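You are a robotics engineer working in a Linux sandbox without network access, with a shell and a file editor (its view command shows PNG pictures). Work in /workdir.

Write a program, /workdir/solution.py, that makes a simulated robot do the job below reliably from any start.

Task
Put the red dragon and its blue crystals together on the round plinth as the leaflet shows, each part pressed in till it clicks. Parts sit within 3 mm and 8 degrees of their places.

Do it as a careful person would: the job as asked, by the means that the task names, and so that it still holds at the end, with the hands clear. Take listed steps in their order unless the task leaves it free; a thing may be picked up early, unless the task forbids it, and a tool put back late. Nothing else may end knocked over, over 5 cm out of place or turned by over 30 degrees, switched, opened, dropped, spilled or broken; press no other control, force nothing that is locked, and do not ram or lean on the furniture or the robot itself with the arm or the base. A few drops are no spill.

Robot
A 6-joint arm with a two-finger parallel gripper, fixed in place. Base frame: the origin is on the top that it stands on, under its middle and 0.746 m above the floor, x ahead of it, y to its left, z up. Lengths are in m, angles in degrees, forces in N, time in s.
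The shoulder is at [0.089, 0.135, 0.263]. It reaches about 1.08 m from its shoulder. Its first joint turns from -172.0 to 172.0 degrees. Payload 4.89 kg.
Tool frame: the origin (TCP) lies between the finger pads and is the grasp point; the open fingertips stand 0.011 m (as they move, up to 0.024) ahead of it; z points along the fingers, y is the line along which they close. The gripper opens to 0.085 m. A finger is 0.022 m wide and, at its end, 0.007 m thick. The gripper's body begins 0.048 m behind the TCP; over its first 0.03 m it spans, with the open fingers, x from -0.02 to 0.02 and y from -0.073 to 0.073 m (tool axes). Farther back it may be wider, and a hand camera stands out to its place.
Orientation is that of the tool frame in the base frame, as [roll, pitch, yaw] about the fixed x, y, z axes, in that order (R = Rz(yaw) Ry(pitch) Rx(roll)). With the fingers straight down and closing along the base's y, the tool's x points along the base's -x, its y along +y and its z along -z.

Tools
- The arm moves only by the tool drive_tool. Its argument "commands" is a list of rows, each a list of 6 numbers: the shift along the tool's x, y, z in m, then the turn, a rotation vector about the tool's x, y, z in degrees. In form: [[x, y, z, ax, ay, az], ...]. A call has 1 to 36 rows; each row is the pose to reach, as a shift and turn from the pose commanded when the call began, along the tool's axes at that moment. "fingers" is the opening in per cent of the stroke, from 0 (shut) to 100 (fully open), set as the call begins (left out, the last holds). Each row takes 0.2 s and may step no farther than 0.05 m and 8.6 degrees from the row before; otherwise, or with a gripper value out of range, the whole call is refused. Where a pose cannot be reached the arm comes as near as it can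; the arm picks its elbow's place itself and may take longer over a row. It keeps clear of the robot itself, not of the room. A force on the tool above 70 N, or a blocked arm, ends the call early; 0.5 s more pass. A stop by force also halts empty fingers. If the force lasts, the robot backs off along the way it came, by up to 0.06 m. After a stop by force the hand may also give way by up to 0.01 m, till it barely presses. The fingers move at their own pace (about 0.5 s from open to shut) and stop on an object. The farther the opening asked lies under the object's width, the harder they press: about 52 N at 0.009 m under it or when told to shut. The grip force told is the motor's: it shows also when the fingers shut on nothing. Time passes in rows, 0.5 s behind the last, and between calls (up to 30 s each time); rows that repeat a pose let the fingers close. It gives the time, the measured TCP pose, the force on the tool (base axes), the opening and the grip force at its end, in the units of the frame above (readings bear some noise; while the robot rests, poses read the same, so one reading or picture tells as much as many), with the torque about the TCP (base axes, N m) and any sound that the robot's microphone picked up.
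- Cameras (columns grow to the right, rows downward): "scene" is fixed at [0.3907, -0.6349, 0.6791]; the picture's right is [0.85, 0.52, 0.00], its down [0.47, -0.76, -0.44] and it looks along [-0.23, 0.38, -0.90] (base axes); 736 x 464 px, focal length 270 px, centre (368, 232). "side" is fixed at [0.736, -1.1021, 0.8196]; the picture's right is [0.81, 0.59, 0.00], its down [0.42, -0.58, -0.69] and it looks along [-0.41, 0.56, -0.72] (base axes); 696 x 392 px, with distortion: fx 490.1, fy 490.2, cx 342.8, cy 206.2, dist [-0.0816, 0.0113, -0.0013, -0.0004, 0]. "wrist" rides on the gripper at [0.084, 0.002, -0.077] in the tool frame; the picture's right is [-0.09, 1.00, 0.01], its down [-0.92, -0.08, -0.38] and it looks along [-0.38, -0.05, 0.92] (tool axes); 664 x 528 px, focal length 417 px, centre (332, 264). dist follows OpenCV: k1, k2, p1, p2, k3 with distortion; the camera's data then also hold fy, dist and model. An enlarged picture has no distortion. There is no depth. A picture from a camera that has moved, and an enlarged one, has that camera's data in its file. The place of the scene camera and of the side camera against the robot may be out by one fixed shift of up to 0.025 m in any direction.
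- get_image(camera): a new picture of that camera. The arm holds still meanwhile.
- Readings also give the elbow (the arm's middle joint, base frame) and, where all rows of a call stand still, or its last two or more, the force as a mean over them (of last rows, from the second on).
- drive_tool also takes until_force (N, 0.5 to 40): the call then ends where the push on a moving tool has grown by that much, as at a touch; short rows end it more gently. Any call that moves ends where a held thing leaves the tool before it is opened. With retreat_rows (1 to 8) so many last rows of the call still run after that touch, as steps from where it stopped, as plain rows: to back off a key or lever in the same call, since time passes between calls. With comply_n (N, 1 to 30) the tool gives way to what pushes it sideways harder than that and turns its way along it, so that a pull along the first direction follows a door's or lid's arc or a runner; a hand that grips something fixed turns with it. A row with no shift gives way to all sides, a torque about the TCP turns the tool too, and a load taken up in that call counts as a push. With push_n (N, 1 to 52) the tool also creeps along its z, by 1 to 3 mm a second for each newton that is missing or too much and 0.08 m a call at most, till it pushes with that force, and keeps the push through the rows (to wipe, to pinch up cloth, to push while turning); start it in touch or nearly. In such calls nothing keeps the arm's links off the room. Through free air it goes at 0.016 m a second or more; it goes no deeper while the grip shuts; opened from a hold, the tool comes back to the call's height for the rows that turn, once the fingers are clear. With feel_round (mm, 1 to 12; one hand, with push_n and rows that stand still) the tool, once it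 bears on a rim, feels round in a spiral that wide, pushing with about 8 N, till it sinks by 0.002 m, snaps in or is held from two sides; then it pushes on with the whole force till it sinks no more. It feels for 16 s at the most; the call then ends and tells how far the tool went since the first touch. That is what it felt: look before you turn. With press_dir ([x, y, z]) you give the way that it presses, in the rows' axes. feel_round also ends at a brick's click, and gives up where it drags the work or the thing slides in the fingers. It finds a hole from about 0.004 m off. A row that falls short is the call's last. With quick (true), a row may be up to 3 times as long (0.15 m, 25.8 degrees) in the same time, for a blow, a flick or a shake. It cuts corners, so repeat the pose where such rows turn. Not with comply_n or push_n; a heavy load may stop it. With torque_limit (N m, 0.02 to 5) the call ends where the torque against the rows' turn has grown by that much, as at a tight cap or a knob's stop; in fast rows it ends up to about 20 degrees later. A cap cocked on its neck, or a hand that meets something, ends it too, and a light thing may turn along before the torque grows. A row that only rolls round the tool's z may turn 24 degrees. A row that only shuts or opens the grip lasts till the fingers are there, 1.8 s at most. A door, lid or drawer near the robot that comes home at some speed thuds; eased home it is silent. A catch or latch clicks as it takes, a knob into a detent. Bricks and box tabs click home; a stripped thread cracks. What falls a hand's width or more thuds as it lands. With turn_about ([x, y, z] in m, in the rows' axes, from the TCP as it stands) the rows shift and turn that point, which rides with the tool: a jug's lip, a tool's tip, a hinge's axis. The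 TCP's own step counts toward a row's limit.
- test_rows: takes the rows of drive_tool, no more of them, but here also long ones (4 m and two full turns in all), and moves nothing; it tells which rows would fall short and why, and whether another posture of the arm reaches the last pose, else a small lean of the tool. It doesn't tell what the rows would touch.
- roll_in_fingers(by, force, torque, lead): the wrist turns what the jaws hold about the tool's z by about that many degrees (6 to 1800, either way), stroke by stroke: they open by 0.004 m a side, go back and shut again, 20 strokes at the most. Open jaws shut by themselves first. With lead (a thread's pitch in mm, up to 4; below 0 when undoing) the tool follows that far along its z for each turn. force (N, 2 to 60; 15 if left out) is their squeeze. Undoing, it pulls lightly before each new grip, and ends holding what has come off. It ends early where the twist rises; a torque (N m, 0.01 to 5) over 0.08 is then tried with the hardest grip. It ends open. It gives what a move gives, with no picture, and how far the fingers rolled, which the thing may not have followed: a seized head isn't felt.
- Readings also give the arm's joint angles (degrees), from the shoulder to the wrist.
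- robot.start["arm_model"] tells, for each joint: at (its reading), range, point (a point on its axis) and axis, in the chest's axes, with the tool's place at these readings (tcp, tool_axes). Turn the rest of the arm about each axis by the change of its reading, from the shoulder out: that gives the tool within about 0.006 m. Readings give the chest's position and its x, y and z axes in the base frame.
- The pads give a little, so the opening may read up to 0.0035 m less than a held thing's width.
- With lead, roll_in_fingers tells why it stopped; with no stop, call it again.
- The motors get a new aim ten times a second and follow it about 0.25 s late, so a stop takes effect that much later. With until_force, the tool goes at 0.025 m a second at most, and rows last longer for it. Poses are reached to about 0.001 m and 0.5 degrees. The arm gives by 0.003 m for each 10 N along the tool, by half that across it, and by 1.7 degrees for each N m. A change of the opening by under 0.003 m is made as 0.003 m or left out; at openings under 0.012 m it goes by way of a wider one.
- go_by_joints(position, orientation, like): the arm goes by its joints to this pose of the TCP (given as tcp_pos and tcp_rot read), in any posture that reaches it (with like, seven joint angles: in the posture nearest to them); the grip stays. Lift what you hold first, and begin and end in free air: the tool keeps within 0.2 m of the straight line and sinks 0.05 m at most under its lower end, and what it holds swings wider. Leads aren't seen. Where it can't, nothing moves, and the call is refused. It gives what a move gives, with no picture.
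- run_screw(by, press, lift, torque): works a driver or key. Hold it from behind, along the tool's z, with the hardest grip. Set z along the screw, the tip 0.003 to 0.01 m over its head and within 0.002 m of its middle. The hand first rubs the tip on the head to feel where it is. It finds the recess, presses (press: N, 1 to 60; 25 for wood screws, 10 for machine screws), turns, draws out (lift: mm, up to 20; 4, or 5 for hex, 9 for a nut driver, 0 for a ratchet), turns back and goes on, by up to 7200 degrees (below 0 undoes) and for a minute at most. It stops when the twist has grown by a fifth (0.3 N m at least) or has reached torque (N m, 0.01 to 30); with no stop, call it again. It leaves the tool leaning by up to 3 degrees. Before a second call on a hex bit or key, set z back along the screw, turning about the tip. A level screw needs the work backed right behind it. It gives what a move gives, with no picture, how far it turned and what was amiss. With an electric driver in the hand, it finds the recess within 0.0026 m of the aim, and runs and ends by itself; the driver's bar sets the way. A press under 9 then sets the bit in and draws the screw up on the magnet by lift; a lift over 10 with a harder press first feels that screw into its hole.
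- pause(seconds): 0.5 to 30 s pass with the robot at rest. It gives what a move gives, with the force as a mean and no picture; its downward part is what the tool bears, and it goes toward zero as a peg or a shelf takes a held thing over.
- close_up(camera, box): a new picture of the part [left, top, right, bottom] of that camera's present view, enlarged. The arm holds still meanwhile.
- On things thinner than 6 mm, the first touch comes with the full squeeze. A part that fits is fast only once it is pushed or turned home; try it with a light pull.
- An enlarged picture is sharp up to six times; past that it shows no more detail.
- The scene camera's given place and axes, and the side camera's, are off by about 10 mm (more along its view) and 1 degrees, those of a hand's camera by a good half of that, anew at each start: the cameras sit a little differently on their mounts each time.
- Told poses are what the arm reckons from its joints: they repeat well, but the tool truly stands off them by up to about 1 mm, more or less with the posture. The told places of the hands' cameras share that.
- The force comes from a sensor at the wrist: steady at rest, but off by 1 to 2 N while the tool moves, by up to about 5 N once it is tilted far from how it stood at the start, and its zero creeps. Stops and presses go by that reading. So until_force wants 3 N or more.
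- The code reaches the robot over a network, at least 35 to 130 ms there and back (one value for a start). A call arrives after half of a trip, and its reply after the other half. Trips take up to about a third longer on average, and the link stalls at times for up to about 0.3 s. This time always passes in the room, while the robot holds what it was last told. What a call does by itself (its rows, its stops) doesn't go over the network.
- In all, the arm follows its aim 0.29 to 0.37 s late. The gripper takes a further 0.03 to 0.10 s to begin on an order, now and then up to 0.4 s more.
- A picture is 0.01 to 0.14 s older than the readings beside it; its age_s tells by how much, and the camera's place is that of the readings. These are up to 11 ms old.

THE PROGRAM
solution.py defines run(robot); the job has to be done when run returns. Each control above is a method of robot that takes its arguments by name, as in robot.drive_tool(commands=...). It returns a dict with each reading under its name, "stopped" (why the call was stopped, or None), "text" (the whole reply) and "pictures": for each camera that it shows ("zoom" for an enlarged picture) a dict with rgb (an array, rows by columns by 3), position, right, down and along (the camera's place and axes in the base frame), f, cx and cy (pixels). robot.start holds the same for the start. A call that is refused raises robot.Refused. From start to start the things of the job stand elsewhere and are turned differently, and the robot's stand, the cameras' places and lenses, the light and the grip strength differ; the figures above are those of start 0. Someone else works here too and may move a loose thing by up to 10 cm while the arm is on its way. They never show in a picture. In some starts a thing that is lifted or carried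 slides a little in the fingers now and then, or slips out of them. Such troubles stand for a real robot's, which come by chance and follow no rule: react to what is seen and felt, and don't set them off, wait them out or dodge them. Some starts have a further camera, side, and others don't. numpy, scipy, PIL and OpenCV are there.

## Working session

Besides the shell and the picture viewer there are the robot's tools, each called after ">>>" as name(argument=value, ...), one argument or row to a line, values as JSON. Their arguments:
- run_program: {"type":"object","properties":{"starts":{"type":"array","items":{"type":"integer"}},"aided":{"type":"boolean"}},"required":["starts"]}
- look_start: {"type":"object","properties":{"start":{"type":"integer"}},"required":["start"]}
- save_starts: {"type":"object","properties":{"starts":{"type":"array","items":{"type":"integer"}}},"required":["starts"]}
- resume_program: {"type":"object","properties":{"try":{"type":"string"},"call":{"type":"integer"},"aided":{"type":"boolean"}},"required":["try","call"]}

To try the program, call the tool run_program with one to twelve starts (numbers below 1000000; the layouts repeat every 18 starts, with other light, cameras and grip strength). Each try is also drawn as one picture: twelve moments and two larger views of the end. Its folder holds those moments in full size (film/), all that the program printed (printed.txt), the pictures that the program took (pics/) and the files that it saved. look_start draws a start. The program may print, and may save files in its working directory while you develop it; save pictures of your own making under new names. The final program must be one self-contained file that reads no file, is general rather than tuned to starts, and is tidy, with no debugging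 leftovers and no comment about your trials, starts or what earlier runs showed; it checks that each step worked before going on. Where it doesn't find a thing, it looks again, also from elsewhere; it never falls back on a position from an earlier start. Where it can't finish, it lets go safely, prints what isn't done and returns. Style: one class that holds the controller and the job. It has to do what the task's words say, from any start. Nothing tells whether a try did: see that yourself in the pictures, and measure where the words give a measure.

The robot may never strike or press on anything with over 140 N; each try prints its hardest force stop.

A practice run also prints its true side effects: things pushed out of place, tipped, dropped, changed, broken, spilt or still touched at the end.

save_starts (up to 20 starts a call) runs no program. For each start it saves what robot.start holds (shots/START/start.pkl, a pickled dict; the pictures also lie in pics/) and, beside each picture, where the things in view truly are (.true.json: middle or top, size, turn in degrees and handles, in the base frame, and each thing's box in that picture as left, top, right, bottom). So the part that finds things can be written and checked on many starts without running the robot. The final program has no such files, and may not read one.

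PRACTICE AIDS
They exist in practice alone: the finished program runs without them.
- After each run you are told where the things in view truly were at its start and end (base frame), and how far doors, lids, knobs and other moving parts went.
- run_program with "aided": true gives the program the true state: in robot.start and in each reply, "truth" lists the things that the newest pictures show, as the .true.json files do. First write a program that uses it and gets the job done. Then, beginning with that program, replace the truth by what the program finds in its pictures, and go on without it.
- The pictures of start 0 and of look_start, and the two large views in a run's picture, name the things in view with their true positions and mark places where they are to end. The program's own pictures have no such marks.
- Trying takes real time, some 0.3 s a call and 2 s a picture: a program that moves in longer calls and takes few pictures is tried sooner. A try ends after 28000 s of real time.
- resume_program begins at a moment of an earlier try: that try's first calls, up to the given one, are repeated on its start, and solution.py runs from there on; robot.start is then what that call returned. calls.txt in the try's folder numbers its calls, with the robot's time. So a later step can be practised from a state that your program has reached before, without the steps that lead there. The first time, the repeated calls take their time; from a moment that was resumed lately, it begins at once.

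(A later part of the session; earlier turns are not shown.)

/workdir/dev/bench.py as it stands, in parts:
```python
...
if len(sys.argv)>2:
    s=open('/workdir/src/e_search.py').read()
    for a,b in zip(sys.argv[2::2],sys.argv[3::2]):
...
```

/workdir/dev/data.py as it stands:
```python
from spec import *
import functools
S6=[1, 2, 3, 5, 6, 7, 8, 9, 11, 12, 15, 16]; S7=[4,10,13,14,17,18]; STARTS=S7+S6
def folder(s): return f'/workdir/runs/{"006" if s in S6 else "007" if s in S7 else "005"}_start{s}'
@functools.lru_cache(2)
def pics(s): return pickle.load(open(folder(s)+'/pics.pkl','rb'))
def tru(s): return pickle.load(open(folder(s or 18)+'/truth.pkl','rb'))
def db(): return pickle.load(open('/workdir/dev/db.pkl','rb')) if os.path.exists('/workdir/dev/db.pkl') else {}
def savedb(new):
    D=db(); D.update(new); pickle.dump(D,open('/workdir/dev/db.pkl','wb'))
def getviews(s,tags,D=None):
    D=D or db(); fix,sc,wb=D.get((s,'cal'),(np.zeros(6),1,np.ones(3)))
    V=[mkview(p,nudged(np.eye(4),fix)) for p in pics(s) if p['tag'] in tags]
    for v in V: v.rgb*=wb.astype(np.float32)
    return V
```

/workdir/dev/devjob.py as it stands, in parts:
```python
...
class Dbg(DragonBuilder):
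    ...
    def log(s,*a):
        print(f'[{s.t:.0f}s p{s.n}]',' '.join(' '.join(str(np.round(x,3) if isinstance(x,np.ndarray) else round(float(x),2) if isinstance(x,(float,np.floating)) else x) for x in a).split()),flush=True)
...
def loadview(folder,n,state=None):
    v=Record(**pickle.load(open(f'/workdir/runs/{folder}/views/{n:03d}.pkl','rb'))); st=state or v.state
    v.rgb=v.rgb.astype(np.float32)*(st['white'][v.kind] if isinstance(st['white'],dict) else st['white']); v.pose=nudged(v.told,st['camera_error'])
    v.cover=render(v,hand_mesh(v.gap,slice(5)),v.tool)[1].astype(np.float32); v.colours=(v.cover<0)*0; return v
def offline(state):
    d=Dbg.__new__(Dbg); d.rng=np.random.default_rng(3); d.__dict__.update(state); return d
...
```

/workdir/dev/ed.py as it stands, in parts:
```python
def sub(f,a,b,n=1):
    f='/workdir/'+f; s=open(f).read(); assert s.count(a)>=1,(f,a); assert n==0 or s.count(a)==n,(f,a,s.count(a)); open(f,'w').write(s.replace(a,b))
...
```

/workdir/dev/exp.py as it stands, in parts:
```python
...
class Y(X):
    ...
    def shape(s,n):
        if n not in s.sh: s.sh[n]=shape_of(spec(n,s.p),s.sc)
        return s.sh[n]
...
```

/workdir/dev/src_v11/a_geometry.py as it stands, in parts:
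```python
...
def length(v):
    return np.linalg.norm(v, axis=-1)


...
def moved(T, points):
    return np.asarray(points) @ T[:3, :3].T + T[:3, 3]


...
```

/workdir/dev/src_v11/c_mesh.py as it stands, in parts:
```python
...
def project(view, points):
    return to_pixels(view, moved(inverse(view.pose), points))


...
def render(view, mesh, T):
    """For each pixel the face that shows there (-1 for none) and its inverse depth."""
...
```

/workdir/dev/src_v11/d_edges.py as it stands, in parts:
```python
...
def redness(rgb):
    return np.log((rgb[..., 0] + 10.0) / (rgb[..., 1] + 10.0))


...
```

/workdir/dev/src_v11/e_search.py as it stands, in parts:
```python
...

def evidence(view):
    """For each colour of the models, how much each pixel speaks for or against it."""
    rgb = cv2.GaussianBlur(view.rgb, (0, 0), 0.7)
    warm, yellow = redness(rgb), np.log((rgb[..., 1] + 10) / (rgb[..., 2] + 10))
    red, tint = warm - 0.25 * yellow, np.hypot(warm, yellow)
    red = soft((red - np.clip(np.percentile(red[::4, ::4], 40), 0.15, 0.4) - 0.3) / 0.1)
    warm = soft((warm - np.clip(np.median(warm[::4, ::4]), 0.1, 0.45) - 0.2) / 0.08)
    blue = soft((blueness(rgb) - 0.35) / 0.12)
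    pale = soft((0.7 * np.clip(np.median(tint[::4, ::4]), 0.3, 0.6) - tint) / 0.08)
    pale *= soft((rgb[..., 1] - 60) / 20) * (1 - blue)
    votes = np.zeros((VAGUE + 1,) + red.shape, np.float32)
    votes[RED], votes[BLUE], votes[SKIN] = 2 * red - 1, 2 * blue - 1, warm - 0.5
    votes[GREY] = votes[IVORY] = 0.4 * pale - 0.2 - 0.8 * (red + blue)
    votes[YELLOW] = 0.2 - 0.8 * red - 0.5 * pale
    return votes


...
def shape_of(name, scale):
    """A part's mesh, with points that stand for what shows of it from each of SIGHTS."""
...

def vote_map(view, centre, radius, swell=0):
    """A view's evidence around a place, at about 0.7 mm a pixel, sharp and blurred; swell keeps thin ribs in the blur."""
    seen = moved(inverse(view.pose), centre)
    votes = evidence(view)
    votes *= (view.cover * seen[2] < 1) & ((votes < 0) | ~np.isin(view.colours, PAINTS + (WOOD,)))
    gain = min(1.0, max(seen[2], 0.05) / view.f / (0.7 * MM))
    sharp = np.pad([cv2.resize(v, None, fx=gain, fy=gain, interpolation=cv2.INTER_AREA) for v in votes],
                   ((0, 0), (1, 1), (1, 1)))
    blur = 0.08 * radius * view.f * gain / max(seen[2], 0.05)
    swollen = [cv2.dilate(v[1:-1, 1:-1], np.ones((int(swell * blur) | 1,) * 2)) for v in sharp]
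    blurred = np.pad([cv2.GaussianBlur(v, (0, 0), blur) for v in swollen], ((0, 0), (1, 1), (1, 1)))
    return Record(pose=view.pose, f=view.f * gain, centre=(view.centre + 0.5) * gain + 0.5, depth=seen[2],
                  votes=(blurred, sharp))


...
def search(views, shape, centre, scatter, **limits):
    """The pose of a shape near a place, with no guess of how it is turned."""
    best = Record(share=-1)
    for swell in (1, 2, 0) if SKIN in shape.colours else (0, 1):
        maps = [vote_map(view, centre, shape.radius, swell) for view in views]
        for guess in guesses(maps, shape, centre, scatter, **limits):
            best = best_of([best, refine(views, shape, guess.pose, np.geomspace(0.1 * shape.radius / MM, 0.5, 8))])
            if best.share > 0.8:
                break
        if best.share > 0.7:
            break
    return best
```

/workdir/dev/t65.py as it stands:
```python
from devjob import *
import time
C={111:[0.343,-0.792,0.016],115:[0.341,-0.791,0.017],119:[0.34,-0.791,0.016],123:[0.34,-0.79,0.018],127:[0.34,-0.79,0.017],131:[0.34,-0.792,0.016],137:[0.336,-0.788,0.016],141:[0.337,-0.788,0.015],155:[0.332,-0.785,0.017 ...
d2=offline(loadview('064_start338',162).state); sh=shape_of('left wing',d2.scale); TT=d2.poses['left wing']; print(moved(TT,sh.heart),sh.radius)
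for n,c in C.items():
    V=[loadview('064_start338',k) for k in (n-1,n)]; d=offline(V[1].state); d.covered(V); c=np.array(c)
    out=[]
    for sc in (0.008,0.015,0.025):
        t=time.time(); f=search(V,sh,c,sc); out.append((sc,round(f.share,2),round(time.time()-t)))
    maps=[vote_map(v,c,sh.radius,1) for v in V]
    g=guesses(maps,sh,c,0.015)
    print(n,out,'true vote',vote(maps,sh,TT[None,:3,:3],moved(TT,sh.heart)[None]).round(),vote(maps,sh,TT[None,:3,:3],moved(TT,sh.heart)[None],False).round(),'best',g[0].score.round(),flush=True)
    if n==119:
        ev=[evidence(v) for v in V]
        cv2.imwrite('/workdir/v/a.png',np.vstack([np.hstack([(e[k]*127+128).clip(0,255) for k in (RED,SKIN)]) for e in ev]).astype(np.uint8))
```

View /workdir/v/a.png

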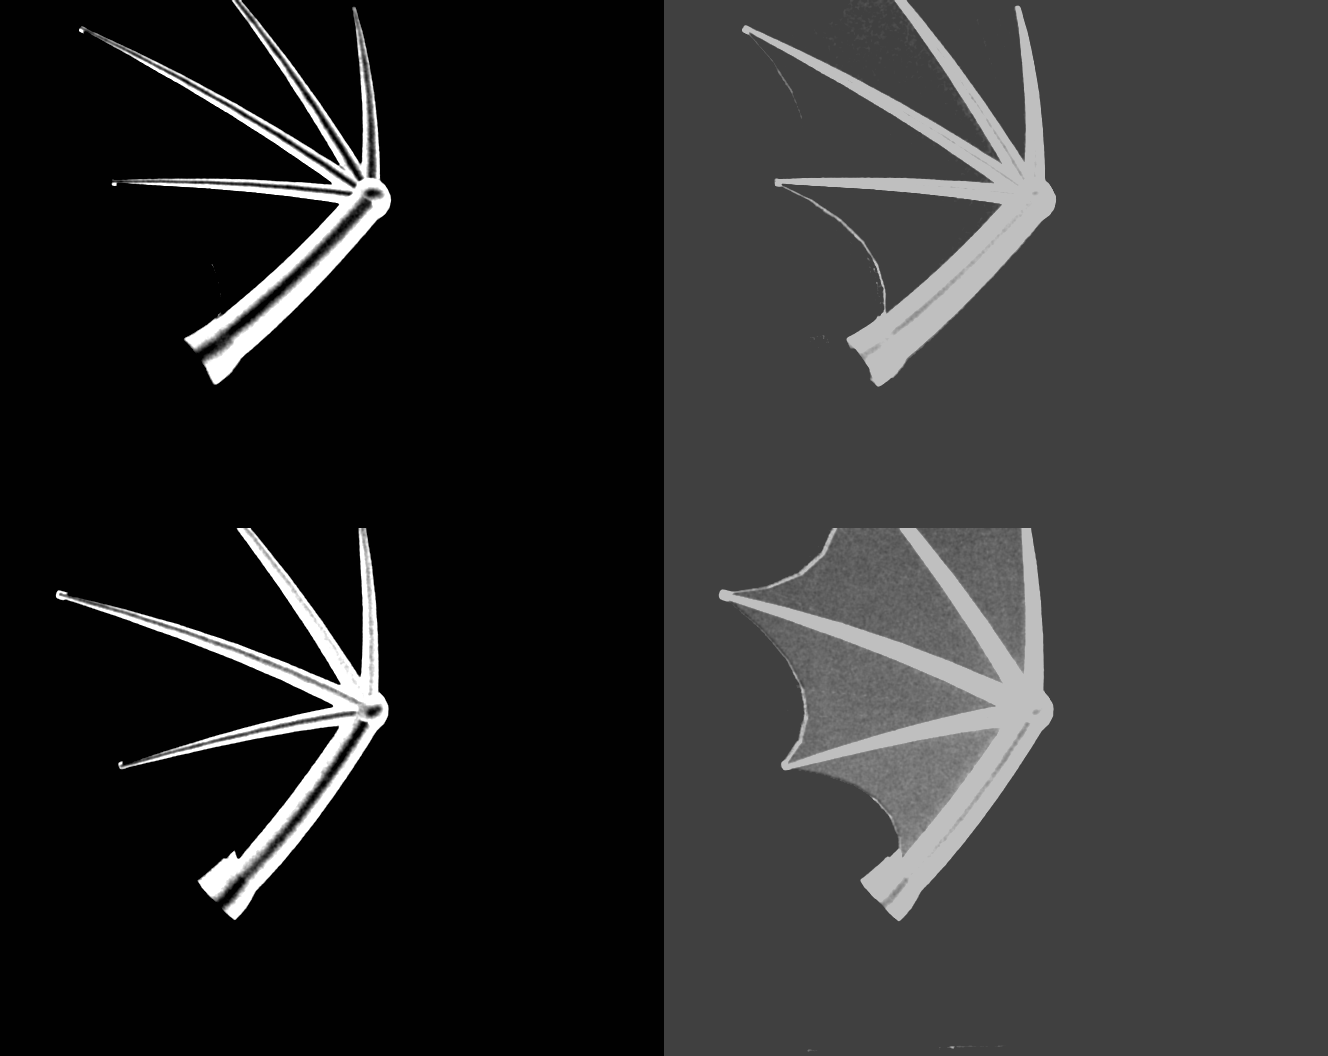

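```bash
cd /workdir/dev && grep -n "def redness" -A8 ../src/*.py && cat ../src/j_survey.py | sed -n 1,107p && cat > t66.py <<'EOF'
from devjob import *
import glob
for f in ['064_start338','064_start328','064_start336','064_start354']:
    N=len(glob.glob(f'/workdir/runs/{f}/views/*'))
    for n in range(30,N+1):
        v=loadview(f,n); d=offline(v.state)
        if v.kind!='zoom' or d.held: continue
        for w in WINGS:
            if w not in d.poses: continue
            sh=shape_of(w,d.scale); T=d.poses[w]
            if length(project(v,moved(T,sh.middle))-np.array(v.rgb.shape[1::-1])/2)>15: continue
            shown=render(v,sh.mesh,T)[0]; col=np.where(shown>=0,sh.mesh.colours[sh.mesh.patches[shown]],-1)
            rgb=cv2.GaussianBlur(v.rgb,(0,0),0.7); warm=redness(rgb); yellow=np.log((rgb[...,1]+10)/(rgb[...,2]+10)); red=warm-.25*yellow
            er=lambda m:cv2.erode(m.astype(np.uint8),np.ones((5,5)))>0
            sk,rd,bg=er(col==SKIN),er(col==RED),er(col<0)
            if sk.sum()<500: continue
            P=lambda a,q:np.percentile(a,q).round(2)
            print(f[-3:],n,'up',T[2,2].round(1),'warm skin',P(warm[sk],[10,50]),'bg',P(warm[bg],[50,75,90]),'thr',round(np.clip(np.median(warm),.1,.45)+.2,2),'| yellow skin',P(yellow[sk],50),'bg',P(yellow[bg],[50,90]),'| red',P(red[rd],[10,50]),'skin',P(red[sk],50),'thr',round(np.clip(np.percentile(red,40),.15,.4)+.3,2))
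EOF
python3 t66.py
```

```text
../src/d_edges.py:3:def redness(rgb):
../src/d_edges.py-4-    return np.log((rgb[..., 0] + 10.0) / (rgb[..., 1] + 10.0))
../src/d_edges.py-5-
../src/d_edges.py-6-
../src/d_edges.py-7-def blueness(rgb):
../src/d_edges.py-8-    return np.log((rgb[..., 2] + 10.0) / (rgb[..., 0] + 10.0))
../src/d_edges.py-9-
../src/d_edges.py-10-
../src/d_edges.py-11-def sample(image, pixels):
# ---------------------------------------------------------------- finding things in wide pictures

def view_of(picture):
    U, _, V = np.linalg.svd(np.stack([picture["right"], picture["down"], picture["along"]], 1))
    told, rgb = pose(U @ V, picture["position"]), picture["rgb"].astype(np.float32)
    return Record(rgb=rgb, told=told, pose=told, f=picture["f"], centre=np.array([picture["cx"], picture["cy"]]) - 0.5,
                  cover=np.zeros(rgb.shape[:2], np.float32), colours=np.zeros(rgb.shape[:2], int), doubt=0.3)


def spot_plinth(view, centre, half):
    """The place that looks most like a colourless disc of the plinth's size on the warm-coloured top."""
    step = 4 * MM
    grid = level_grid(centre, half, step)
    pixels = project(view, grid)
    seen = within(view, pixels) & (sample(view.cover, pixels) == 0)
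    warmth = np.where(seen, -cv2.blur(blueness(sample(view.rgb, pixels)), (3, 3)), np.nan)
    around = np.radians(np.arange(0, 360, 20))
    inner, rim, outer = (np.array([np.roll(warmth, np.round(k * radius / step).astype(int), (0, 1))
                                   for k in np.c_[np.cos(around), np.sin(around)]]) for radius in (0.05, 0.072, 0.102))
    contrast = np.nan_to_num(outer - np.maximum(rim, (inner + rim) / 2)).clip(-0.2, 0.4)
    score = cv2.blur(np.sort(contrast, 0)[2:12].mean(0), (5, 5))
    return Record(place=grid[np.unravel_index(score.argmax(), score.shape)], score=score.max())


def fit_standing(views, mesh, T, size, reaches, doubt):
    """Refine place, heading and size (doubt in mm, degrees and per cent) of a thing that stands level."""
    cameras = [inverse(view.pose) for view in views]

    def placed(x, k):
        sized = np.diag([size * (1 + x[4] / 100)] * 3 + [1])
        return shift(np.r_[x[5 + 2 * k:][:2], 0] * MM) @ cameras[k] @ T @ level(x[:3] * MM, x[3]) @ sized

    x, share, _ = fit_edges(views, mesh, placed, np.r_[doubt, np.repeat([view.doubt for view in views], 2)], reaches)
    return Record(pose=T @ level(x[:3] * MM, x[3]), size=size * (1 + x[4] / 100), share=share)


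def fit_plinth(views, mesh, foot, sizes, size_doubt):
    """The plinth's pose and size, from a rough place."""
    doubt = (10, 10, 0.1, 15, size_doubt)
    fit = best_of(fit_standing(views[:2], mesh, level(foot, yaw), size, (12, 8, 5, 3), doubt)
                  for yaw in range(0, 360, 24) for size in sizes)
    fit = best_of(fit_standing(views[:2], mesh, fit.pose @ turn(UP * yaw), fit.size, (5, 3, 2, 1), doubt)
                  for yaw in range(0, 360, 90))
    return best_of(fit_standing(views, mesh, shift(UP * rise * MM) @ fit.pose, fit.size, (2, 1.5, 1, 0.6, 0.6),
                                (5, 5, 1, 5, size_doubt)) for rise in (0, -2, 2))


def printed_paper(view):
    """A map that is 1 on pale paper with red print near by, a little under 0 on other pale things and else -1."""
    rgb = cv2.blur(view.rgb, (3, 3))
    pale = soft((0.2 - np.hypot(redness(rgb), blueness(rgb) + 0.08)) / 0.05) * soft((rgb[..., 1] - 75) / 20)
    pale = np.maximum(pale, soft((rgb.min(2) - 205) / 10))
    paper = cv2.morphologyEx(pale, cv2.MORPH_CLOSE, np.ones((41, 41)))
    ink = paper * (redness(rgb) > 0.25) * (cv2.blur(pale, (71, 71)) > 0.55) * (view.cover == 0)
    votes = paper * (0.8 + 120 * cv2.GaussianBlur(ink, (0, 0), 40).clip(0, 0.01)) - 1
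    return np.pad(votes * (view.cover == 0), 1).astype(np.float32)


def fit_leaflet(views, plinth):
    """The pose and size of the big printed card that leans back behind the plinth."""
    maps, mesh = [printed_paper(view) for view in views], mesh_of(LEAFLET_OUTLINE)
    across, up = (grid.ravel() for grid in np.meshgrid(np.linspace(-1.25, 1.25, 26), np.linspace(-0.25, 0.95, 13)))
    half, deep, high = mesh.points.max(0)
    points = np.c_[across * half, (2 * up - 1) * deep, np.maximum(up, 0) * high]
    face = (abs(across) < 1) & (up > 0)

    def votes(x):
        turns = Rotation.from_rotvec(x[:, 2:] * UP).as_matrix()
        places = points @ turns.transpose(0, 2, 1) + (x * [1, 1, 0] + plinth)[:, None]
        return sum(sample(paper, project(view, places) + 1) for view, paper in zip(views, maps))

    rng = np.random.default_rng(4)
    yaw, aside, behind = rng.uniform((-np.pi, -0.35, 0.15), (np.pi, 0.35, 0.6), (4000, 3)).T
    x = np.c_[aside * np.cos(yaw) - behind * np.sin(yaw), aside * np.sin(yaw) + behind * np.cos(yaw), yaw]
    for stride in (1, 0.7, 0.5, 0.3, 0.2, 0.1, 0):
        x = x[np.argsort(-votes(x) @ np.where(face, 1, -0.5 * (up < 0.4)))[:20]]
        x = np.r_[x, np.repeat(x, 20, 0) + rng.normal(size=(400, 3)) * [0.04, 0.04, 0.15] * stride]
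    fit = best_of(fit_standing(views, mesh, level(x[0] * [1, 1, 0] + plinth, np.degrees(x[0, 2])), size,
                               (25, 15, 10, 6, 4, 3), (20, 20, 2, 5, 5)) for size in (0.95, 1.05))
    fit.share *= votes(x)[0] @ face > 50
    return fit


def blobs(views, centre, half, blue=False):
    """Lumps of space that are red (or blue) in all the views that show them, the largest first."""
    step = 6 * MM
    space = level_grid(centre, half, step) + UP * np.arange(0.5 * step, 0.15, step)[:, None, None, None]
    shape, space = space.shape[:3], space.reshape(-1, space.shape[2], 3).astype(np.float32)
    hits, seen = np.zeros((2,) + space.shape[:2], np.float32)
    for view in views:
        rgb = cv2.blur(view.rgb, (3, 3))
        tint = blueness(rgb) if blue else redness(rgb)
        usual = cv2.morphologyEx(cv2.blur(tint, (5, 5)), cv2.MORPH_OPEN, np.ones((int(view.f / 4),) * 2))
        known = cv2.dilate(np.isin(view.colours, PAINTS).astype(np.float32), np.ones((3, 3)))
        mask = (tint > np.maximum(usual + 0.35, 0.3 if blue else 0.6)) & (known == 0)
        local = moved(inverse(view.pose).astype(np.float32), space)
        pixels = to_pixels(view, local)
        shown = within(view, pixels) & (sample(known, pixels) == 0) & (sample(view.cover, pixels) * local[..., 2] < 1)
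        hits += shown * sample(cv2.dilate(mask.astype(np.float32), np.ones((5, 5))), pixels)
        seen += shown
    labels, count = ndimage.label(((hits > 1.7) & (hits > 0.78 * seen)).reshape(shape), np.ones((3, 3, 3)))
    at = labels.ravel() > 0
    space, labels = space.reshape(-1, 3)[at], labels.ravel()[at]
    lumps = [space[labels == k + 1].astype(float) for k in range(count)]
    return [Record(centre=lump.mean(0), top=lump[:, 2].max(), size=len(lump),
                   radius=np.percentile(length(lump - lump.mean(0)), 95))
            for lump in sorted(lumps, key=len, reverse=True) if len(lump) >= 12]
```

```bash
cd /workdir/dev && sed -i 's/\/2)>15: continue/\/2)>120: continue/' t66.py && python3 t66.py | head -70; python3 -c "
from devjob import *
v=loadview('064_start338',161); d=offline(v.state); sh=shape_of('left wing',d.scale); T=d.poses['left wing']; print(v.kind,d.held,project(v,moved(T,sh.middle)),v.rgb.shape,np.unique(sh.mesh.colours),SKIN)"
```

```text
338 43 up 1.0 warm skin [0.41 0.44] bg [0.15 0.17 0.18] thr 0.35 | yellow skin 0.73 bg [0.27 0.35] | red [0.45 0.62] skin 0.26 thr 0.45
338 80 up 1.0 warm skin [0.46 0.48] bg [0.15 0.17 0.25] thr 0.35 | yellow skin 0.86 bg [0.25 0.32] | red [0.51 0.63] skin 0.26 thr 0.45
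338 81 up 1.0 warm skin [0.46 0.48] bg [0.13 0.15 0.17] thr 0.33 | yellow skin 0.9 bg [0.24 0.32] | red [0.43 0.67] skin 0.25 thr 0.45
338 97 up 1.0 warm skin [0.54 0.57] bg [0.12 0.14 0.16] thr 0.33 | yellow skin 0.94 bg [0.21 0.29] | red [0.53 0.62] skin 0.33 thr 0.45
338 98 up 1.0 warm skin [0.42 0.44] bg [0.15 0.17 0.18] thr 0.36 | yellow skin 0.82 bg [0.29 0.34] | red [0.53 0.62] skin 0.23 thr 0.45
338 102 up 1.0 warm skin [0.51 0.54] bg [0.13 0.27 0.39] thr 0.33 | yellow skin 0.83 bg [0.18 0.26] | red [0.35 0.62] skin 0.33 thr 0.45
338 103 up 1.0 warm skin [0.4  0.42] bg [0.15 0.17 0.21] thr 0.35 | yellow skin 0.77 bg [0.27 0.34] | red [0.49 0.64] skin 0.23 thr 0.45
338 105 up 1.0 warm skin [0.46 0.48] bg [0.12 0.15 0.17] thr 0.33 | yellow skin 0.92 bg [0.2 0.3] | red [0.57 0.68] skin 0.25 thr 0.45
338 106 up 1.0 warm skin [0.46 0.47] bg [0.14 0.16 0.18] thr 0.34 | yellow skin 0.87 bg [0.26 0.33] | red [0.53 0.63] skin 0.26 thr 0.45
338 107 up 1.0 warm skin [0.27 0.3 ] bg [0.13 0.15 0.16] thr 0.34 | yellow skin 0.43 bg [0.24 0.31] | red [0.49 0.68] skin 0.19 thr 0.45
338 160 up -0.2 warm skin [0.24 0.26] bg [0.14 0.16 0.18] thr 0.35 | yellow skin 0.32 bg [0.27 0.34] | red [0.39 0.53] skin 0.18 thr 0.45
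338 161 up -0.2 warm skin [0.24 0.26] bg [0.13 0.15 0.17] thr 0.33 | yellow skin 0.33 bg [0.23 0.32] | red [0.35 0.56] skin 0.18 thr 0.45
338 162 up -0.2 warm skin [0.27 0.29] bg [0.12 0.15 0.23] thr 0.33 | yellow skin 0.38 bg [0.19 0.31] | red [0.35 0.58] skin 0.19 thr 0.45
338 166 up 0.4 warm skin [0.32 0.36] bg [0.13 0.15 0.17] thr 0.34 | yellow skin 0.5 bg [0.24 0.33] | red [0.37 0.54] skin 0.23 thr 0.45
338 167 up 0.4 warm skin [0.41 0.43] bg [0.15 0.17 0.19] thr 0.36 | yellow skin 0.72 bg [0.3  0.37] | red [0.41 0.62] skin 0.25 thr 0.45
338 168 up 0.4 warm skin [0.37 0.39] bg [0.14 0.19 0.23] thr 0.35 | yellow skin 0.58 bg [0.3  0.49] | red [0.3  0.55] skin 0.24 thr 0.45
338 173 up 0.4 warm skin [0.33 0.39] bg [0.14 0.16 0.18] thr 0.35 | yellow skin 0.56 bg [0.25 0.35] | red [0.38 0.61] skin 0.25 thr 0.45
338 174 up 0.4 warm skin [0.25 0.26] bg [0.12 0.14 0.16] thr 0.33 | yellow skin 0.27 bg [0.2  0.31] | red [0.32 0.46] skin 0.19 thr 0.45
338 175 up 0.4 warm skin [0.37 0.39] bg [0.14 0.19 0.24] thr 0.35 | yellow skin 0.58 bg [0.31 0.51] | red [0.38 0.57] skin 0.24 thr 0.45
338 180 up 0.3 warm skin [0.32 0.39] bg [0.13 0.16 0.18] thr 0.34 | yellow skin 0.55 bg [0.25 0.37] | red [0.35 0.61] skin 0.25 thr 0.45
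338 181 up 0.3 warm skin [0.26 0.28] bg [0.12 0.14 0.17] thr 0.33 | yellow skin 0.32 bg [0.2  0.34] | red [0.33 0.47] skin 0.2 thr 0.45
338 182 up 0.3 warm skin [0.03 0.25] bg [0.11 0.16 0.2 ] thr 0.34 | yellow skin 0.31 bg [0.22 0.35] | red [0.05 0.61] skin 0.17 thr 0.45
338 188 up 0.3 warm skin [0.34 0.41] bg [0.14 0.16 0.18] thr 0.35 | yellow skin 0.57 bg [0.28 0.37] | red [0.39 0.61] skin 0.26 thr 0.45
338 189 up 0.3 warm skin [0.42 0.44] bg [0.15 0.17 0.2 ] thr 0.36 | yellow skin 0.69 bg [0.3  0.39] | red [0.46 0.6 ] skin 0.27 thr 0.45
338 190 up 0.3 warm skin [0.41 0.43] bg [0.13 0.17 0.2 ] thr 0.35 | yellow skin 0.69 bg [0.29 0.44] | red [0.44 0.65] skin 0.26 thr 0.45
338 196 up 0.1 warm skin [0.39 0.41] bg [0.15 0.17 0.18] thr 0.36 | yellow skin 0.67 bg [0.28 0.35] | red [0.45 0.65] skin 0.25 thr 0.45
338 197 up 0.1 warm skin [0.41 0.42] bg [0.15 0.16 0.18] thr 0.35 | yellow skin 0.72 bg [0.29 0.37] | red [0.46 0.64] skin 0.24 thr 0.45
338 199 up 0.1 warm skin [0.38 0.45] bg [0.15 0.16 0.18] thr 0.35 | yellow skin 0.76 bg [0.29 0.35] | red [0.18 0.4 ] skin 0.25 thr 0.45
338 200 up 0.1 warm skin [0.21 0.44] bg [0.15 0.16 0.18] thr 0.35 | yellow skin 0.71 bg [0.29 0.37] | red [0.1  0.55] skin 0.26 thr 0.45
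338 202 up -0.1 warm skin [0.22 0.44] bg [0.14 0.16 0.17] thr 0.35 | yellow skin 0.72 bg [0.28 0.33] | red [0.1  0.39] skin 0.25 thr 0.45
338 203 up -0.1 warm skin [0.19 0.44] bg [0.15 0.17 0.18] thr 0.36 | yellow skin 0.7 bg [0.29 0.38] | red [0.11 0.57] skin 0.26 thr 0.45
338 205 up -0.0 warm skin [0.17 0.39] bg [0.15 0.17 0.18] thr 0.36 | yellow skin 0.5 bg [0.27 0.35] | red [0.08 0.11] skin 0.25 thr 0.45
338 206 up -0.0 warm skin [0.18 0.43] bg [0.16 0.17 0.2 ] thr 0.36 | yellow skin 0.59 bg [0.3  0.51] | red [0.08 0.1 ] skin 0.25 thr 0.45
338 208 up 0.0 warm skin [0.34 0.37] bg [0.14 0.15 0.16] thr 0.35 | yellow skin 0.53 bg [0.24 0.3 ] | red [0.33 0.55] skin 0.24 thr 0.45
338 209 up 0.0 warm skin [0.39 0.4 ] bg [0.15 0.16 0.18] thr 0.35 | yellow skin 0.69 bg [0.29 0.36] | red [0.25 0.61] skin 0.23 thr 0.45
338 216 up -0.8 warm skin [0.42 0.44] bg [0.16 0.18 0.19] thr 0.37 | yellow skin 0.74 bg [0.3  0.36] | red [0.57 0.65] skin 0.25 thr 0.45
338 217 up -0.8 warm skin [0.41 0.43] bg [0.14 0.16 0.19] thr 0.34 | yellow skin 0.76 bg [0.23 0.33] | red [0.53 0.62] skin 0.24 thr 0.45
338 218 up -0.8 warm skin [0.01 0.49] bg [0.12 0.19 0.2 ] thr 0.34 | yellow skin 0.86 bg [0.17 0.38] | red [0.02 0.66] skin 0.27 thr 0.45
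338 220 up -0.8 warm skin [0.43 0.44] bg [0.14 0.17 0.19] thr 0.35 | yellow skin 0.8 bg [0.25 0.35] | red [0.35 0.66] skin 0.24 thr 0.45
338 221 up -0.8 warm skin [0.41 0.43] bg [0.15 0.18 0.2 ] thr 0.35 | yellow skin 0.73 bg [0.26 0.37] | red [0.05 0.61] skin 0.25 thr 0.45
338 222 up -0.8 warm skin [0.47 0.52] bg [0.03 0.16 0.21] thr 0.3 | yellow skin 0.69 bg [0.1  0.35] | red [0.3  0.61] skin 0.35 thr 0.45
338 226 up 0.4 warm skin [0.41 0.44] bg [0.15 0.16 0.18] thr 0.35 | yellow skin 0.74 bg [0.28 0.34] | red [0.  0.5] skin 0.25 thr 0.45
338 227 up 0.4 warm skin [0.42 0.44] bg [0.15 0.16 0.18] thr 0.35 | yellow skin 0.76 bg [0.29 0.38] | red [0.08 0.51] skin 0.24 thr 0.45
338 228 up 0.3 warm skin [0.42 0.44] bg [0.15 0.18 0.19] thr 0.36 | yellow skin 0.67 bg [0.33 0.49] | red [0.47 0.59] skin 0.27 thr 0.45
328 81 up 1.0 warm skin [0.68 0.7 ] bg [0.14 0.16 0.19] thr 0.34 | yellow skin 0.37 bg [0.14 0.2 ] | red [0.69 0.83] skin 0.61 thr 0.45
328 82 up 1.0 warm skin [0.55 0.57] bg [0.19 0.21 0.22] thr 0.39 | yellow skin 0.41 bg [0.22 0.26] | red [0.75 0.9 ] skin 0.47 thr 0.45
328 83 up 1.0 warm skin [0.44 0.48] bg [0.18 0.2  0.22] thr 0.38 | yellow skin 0.29 bg [0.19 0.25] | red [0.48 0.76] skin 0.41 thr 0.45
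328 86 up 1.0 warm skin [0.69 0.71] bg [0.16 0.19 0.28] thr 0.37 | yellow skin 0.34 bg [0.13 0.22] | red [0.59 0.88] skin 0.63 thr 0.45
328 87 up 1.0 warm skin [0.46 0.53] bg [0.19 0.21 0.27] thr 0.39 | yellow skin 0.27 bg [0.2  0.25] | red [0.54 0.75] skin 0.46 thr 0.45
328 92 up 0.0 warm skin [0.46 0.5 ] bg [0.19 0.21 0.23] thr 0.4 | yellow skin 0.31 bg [0.21 0.26] | red [0.47 0.81] skin 0.42 thr 0.45
328 93 up 0.0 warm skin [0.52 0.54] bg [0.2  0.22 0.29] thr 0.41 | yellow skin 0.38 bg [0.23 0.27] | red [0.4  0.82] skin 0.45 thr 0.45
328 100 up 0.0 warm skin [0.46 0.5 ] bg [0.19 0.21 0.22] thr 0.4 | yellow skin 0.31 bg [0.21 0.25] | red [0.04 0.72] skin 0.42 thr 0.45
328 101 up 0.0 warm skin [0.52 0.56] bg [0.21 0.23 0.31] thr 0.41 | yellow skin 0.38 bg [0.24 0.27] | red [0.65 0.85] skin 0.46 thr 0.45
328 103 up 0.0 warm skin [0.55 0.56] bg [0.21 0.22 0.24] thr 0.41 | yellow skin 0.41 bg [0.23 0.27] | red [0.5  0.89] skin 0.46 thr 0.45
328 104 up 0.0 warm skin [0.49 0.51] bg [0.19 0.21 0.23] thr 0.4 | yellow skin 0.31 bg [0.2  0.25] | red [0.48 0.8 ] skin 0.43 thr 0.45
328 106 up 0.0 warm skin [0.55 0.56] bg [0.2  0.23 0.24] thr 0.41 | yellow skin 0.38 bg [0.23 0.28] | red [0.06 0.86] skin 0.46 thr 0.45
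328 107 up 0.0 warm skin [0.48 0.52] bg [0.2  0.22 0.24] thr 0.4 | yellow skin 0.33 bg [0.22 0.27] | red [0.43 0.84] skin 0.43 thr 0.45
328 109 up 0.0 warm skin [0.53 0.55] bg [0.2  0.22 0.24] thr 0.41 | yellow skin 0.38 bg [0.22 0.27] | red [0.4  0.89] skin 0.45 thr 0.45
328 110 up 0.0 warm skin [0.47 0.51] bg [0.19 0.21 0.23] thr 0.4 | yellow skin 0.33 bg [0.21 0.26] | red [0.54 0.83] skin 0.43 thr 0.45
328 112 up 0.0 warm skin [0.54 0.56] bg [0.21 0.22 0.24] thr 0.41 | yellow skin 0.41 bg [0.23 0.27] | red [0.49 0.89] skin 0.45 thr 0.45
328 113 up 0.0 warm skin [0.5  0.52] bg [0.2  0.21 0.24] thr 0.4 | yellow skin 0.34 bg [0.21 0.26] | red [0.08 0.74] skin 0.44 thr 0.45
328 115 up 0.0 warm skin [0.53 0.55] bg [0.2  0.23 0.24] thr 0.41 | yellow skin 0.39 bg [0.23 0.28] | red [0.1  0.87] skin 0.45 thr 0.45
328 116 up 0.0 warm skin [0.48 0.51] bg [0.19 0.21 0.23] thr 0.4 | yellow skin 0.34 bg [0.21 0.26] | red [0.52 0.82] skin 0.43 thr 0.45
328 118 up 0.0 warm skin [0.54 0.55] bg [0.21 0.22 0.24] thr 0.41 | yellow skin 0.4 bg [0.23 0.27] | red [0.49 0.89] skin 0.45 thr 0.45
328 119 up 0.0 warm skin [0.5  0.52] bg [0.19 0.21 0.24] thr 0.4 | yellow skin 0.34 bg [0.21 0.26] | red [0.08 0.74] skin 0.43 thr 0.45
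328 121 up 0.0 warm skin [0.53 0.55] bg [0.2  0.22 0.24] thr 0.41 | yellow skin 0.38 bg [0.22 0.27] | red [0.1  0.87] skin 0.45 thr 0.45
328 122 up 0.0 warm skin [0.48 0.51] bg [0.19 0.21 0.23] thr 0.4 | yellow skin 0.34 bg [0.21 0.26] | red [0.52 0.82] skin 0.43 thr 0.45
328 124 up 0.0 warm skin [0.54 0.56] bg [0.21 0.22 0.24] thr 0.41 | yellow skin 0.41 bg [0.23 0.27] | red [0.48 0.87] skin 0.45 thr 0.45
328 125 up 0.0 warm skin [0.5  0.52] bg [0.2  0.21 0.24] thr 0.4 | yellow skin 0.34 bg [0.22 0.26] | red [0.09 0.77] skin 0.43 thr 0.45
328 127 up 0.0 warm skin [0.53 0.55] bg [0.2  0.23 0.25] thr 0.41 | yellow skin 0.39 bg [0.23 0.28] | red [0.1  0.88] skin 0.45 thr 0.45
zoom None [309.6531 259.7411] (528, 664, 3) [1 2 3 6] 6
```

```bash
cd /workdir && cat > /tmp/e1.py <<'EOF'
import sys; sys.path.insert(0,'/workdir/dev')
from ed import *
f='src/e_search.py'
sub(f,'''def evidence(view):
    """For each colour of the models, how much each pixel speaks for or against it."""''','''def evidence(view, vivid):
    """For each colour of the models, how much each pixel speaks for or against it; glare makes the paint less vivid."""''')
sub(f,"0.15, 0.4) - 0.3) / 0.1)","0.15, 0.4)) / (0.1 * vivid) - 3)")
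sub(f,"0.1, 0.45) - 0.2) / 0.08)","0.1, 0.45)) / (0.08 * vivid) - 2.5)")
sub(f,"def vote_map(view, centre, radius, swell=0):","def vote_map(view, centre, radius, swell=0, vivid=1):")
sub(f,"votes = evidence(view)\n","votes = evidence(view, vivid)\n")
sub(f,'''    for swell in (1, 2, 0) if SKIN in shape.colours else (0, 1):
        maps = [vote_map(view, centre, shape.radius, swell) for view in views]''','''    for manner in ((1, 1), (1, 0.4), (2, 1), (0, 0.7)) if SKIN in shape.colours else ((0, 1), (1, 1), (0, 0.5)):
        maps = [vote_map(view, centre, shape.radius, *manner) for view in views]''')
EOF
python3 /tmp/e1.py; grep -n "evidence(" src/*.py; cd dev; sed -i 's/for sc in (0.008,0.015,0.025)/for sc in (0.008,0.015)/; s/evidence(v)/evidence(v,0.4)/' t65.py; python3 t65.py
```

```text
src/e_search.py:10:def evidence(view, vivid):
src/e_search.py:53:    votes = evidence(view, vivid)
[ 0.369  -0.778   0.0121] 0.07358873517349991
111 [(0.008, np.float64(0.77), 4), (0.015, np.float64(0.77), 4)] true vote [-729.] [1217.] best 24.0
115 [(0.008, np.float64(0.78), 4), (0.015, np.float64(0.79), 4)] true vote [-723.] [1214.] best 34.0
119 [(0.008, np.float64(0.78), 4), (0.015, np.float64(0.78), 4)] true vote [-422.] [1376.] best 237.0
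123 [(0.008, np.float64(0.78), 4), (0.015, np.float64(0.43), 7)] true vote [-413.] [1090.] best 19.0
127 [(0.008, np.float64(0.8), 2), (0.015, np.float64(0.62), 7)] true vote [-477.] [1135.] best 35.0
131 [(0.008, np.float64(0.75), 4), (0.015, np.float64(0.75), 4)] true vote [-534.] [1120.] best 136.0
137 [(0.008, np.float64(0.76), 4), (0.015, np.float64(0.75), 3)] true vote [-468.] [1125.] best 105.0
141 [(0.008, np.float64(0.72), 4), (0.015, np.float64(0.78), 4)] true vote [-368.] [1172.] best 209.0
155 [(0.008, np.float64(0.82), 2), (0.015, np.float64(0.82), 2)] true vote [-490.] [1145.] best 208.0
```

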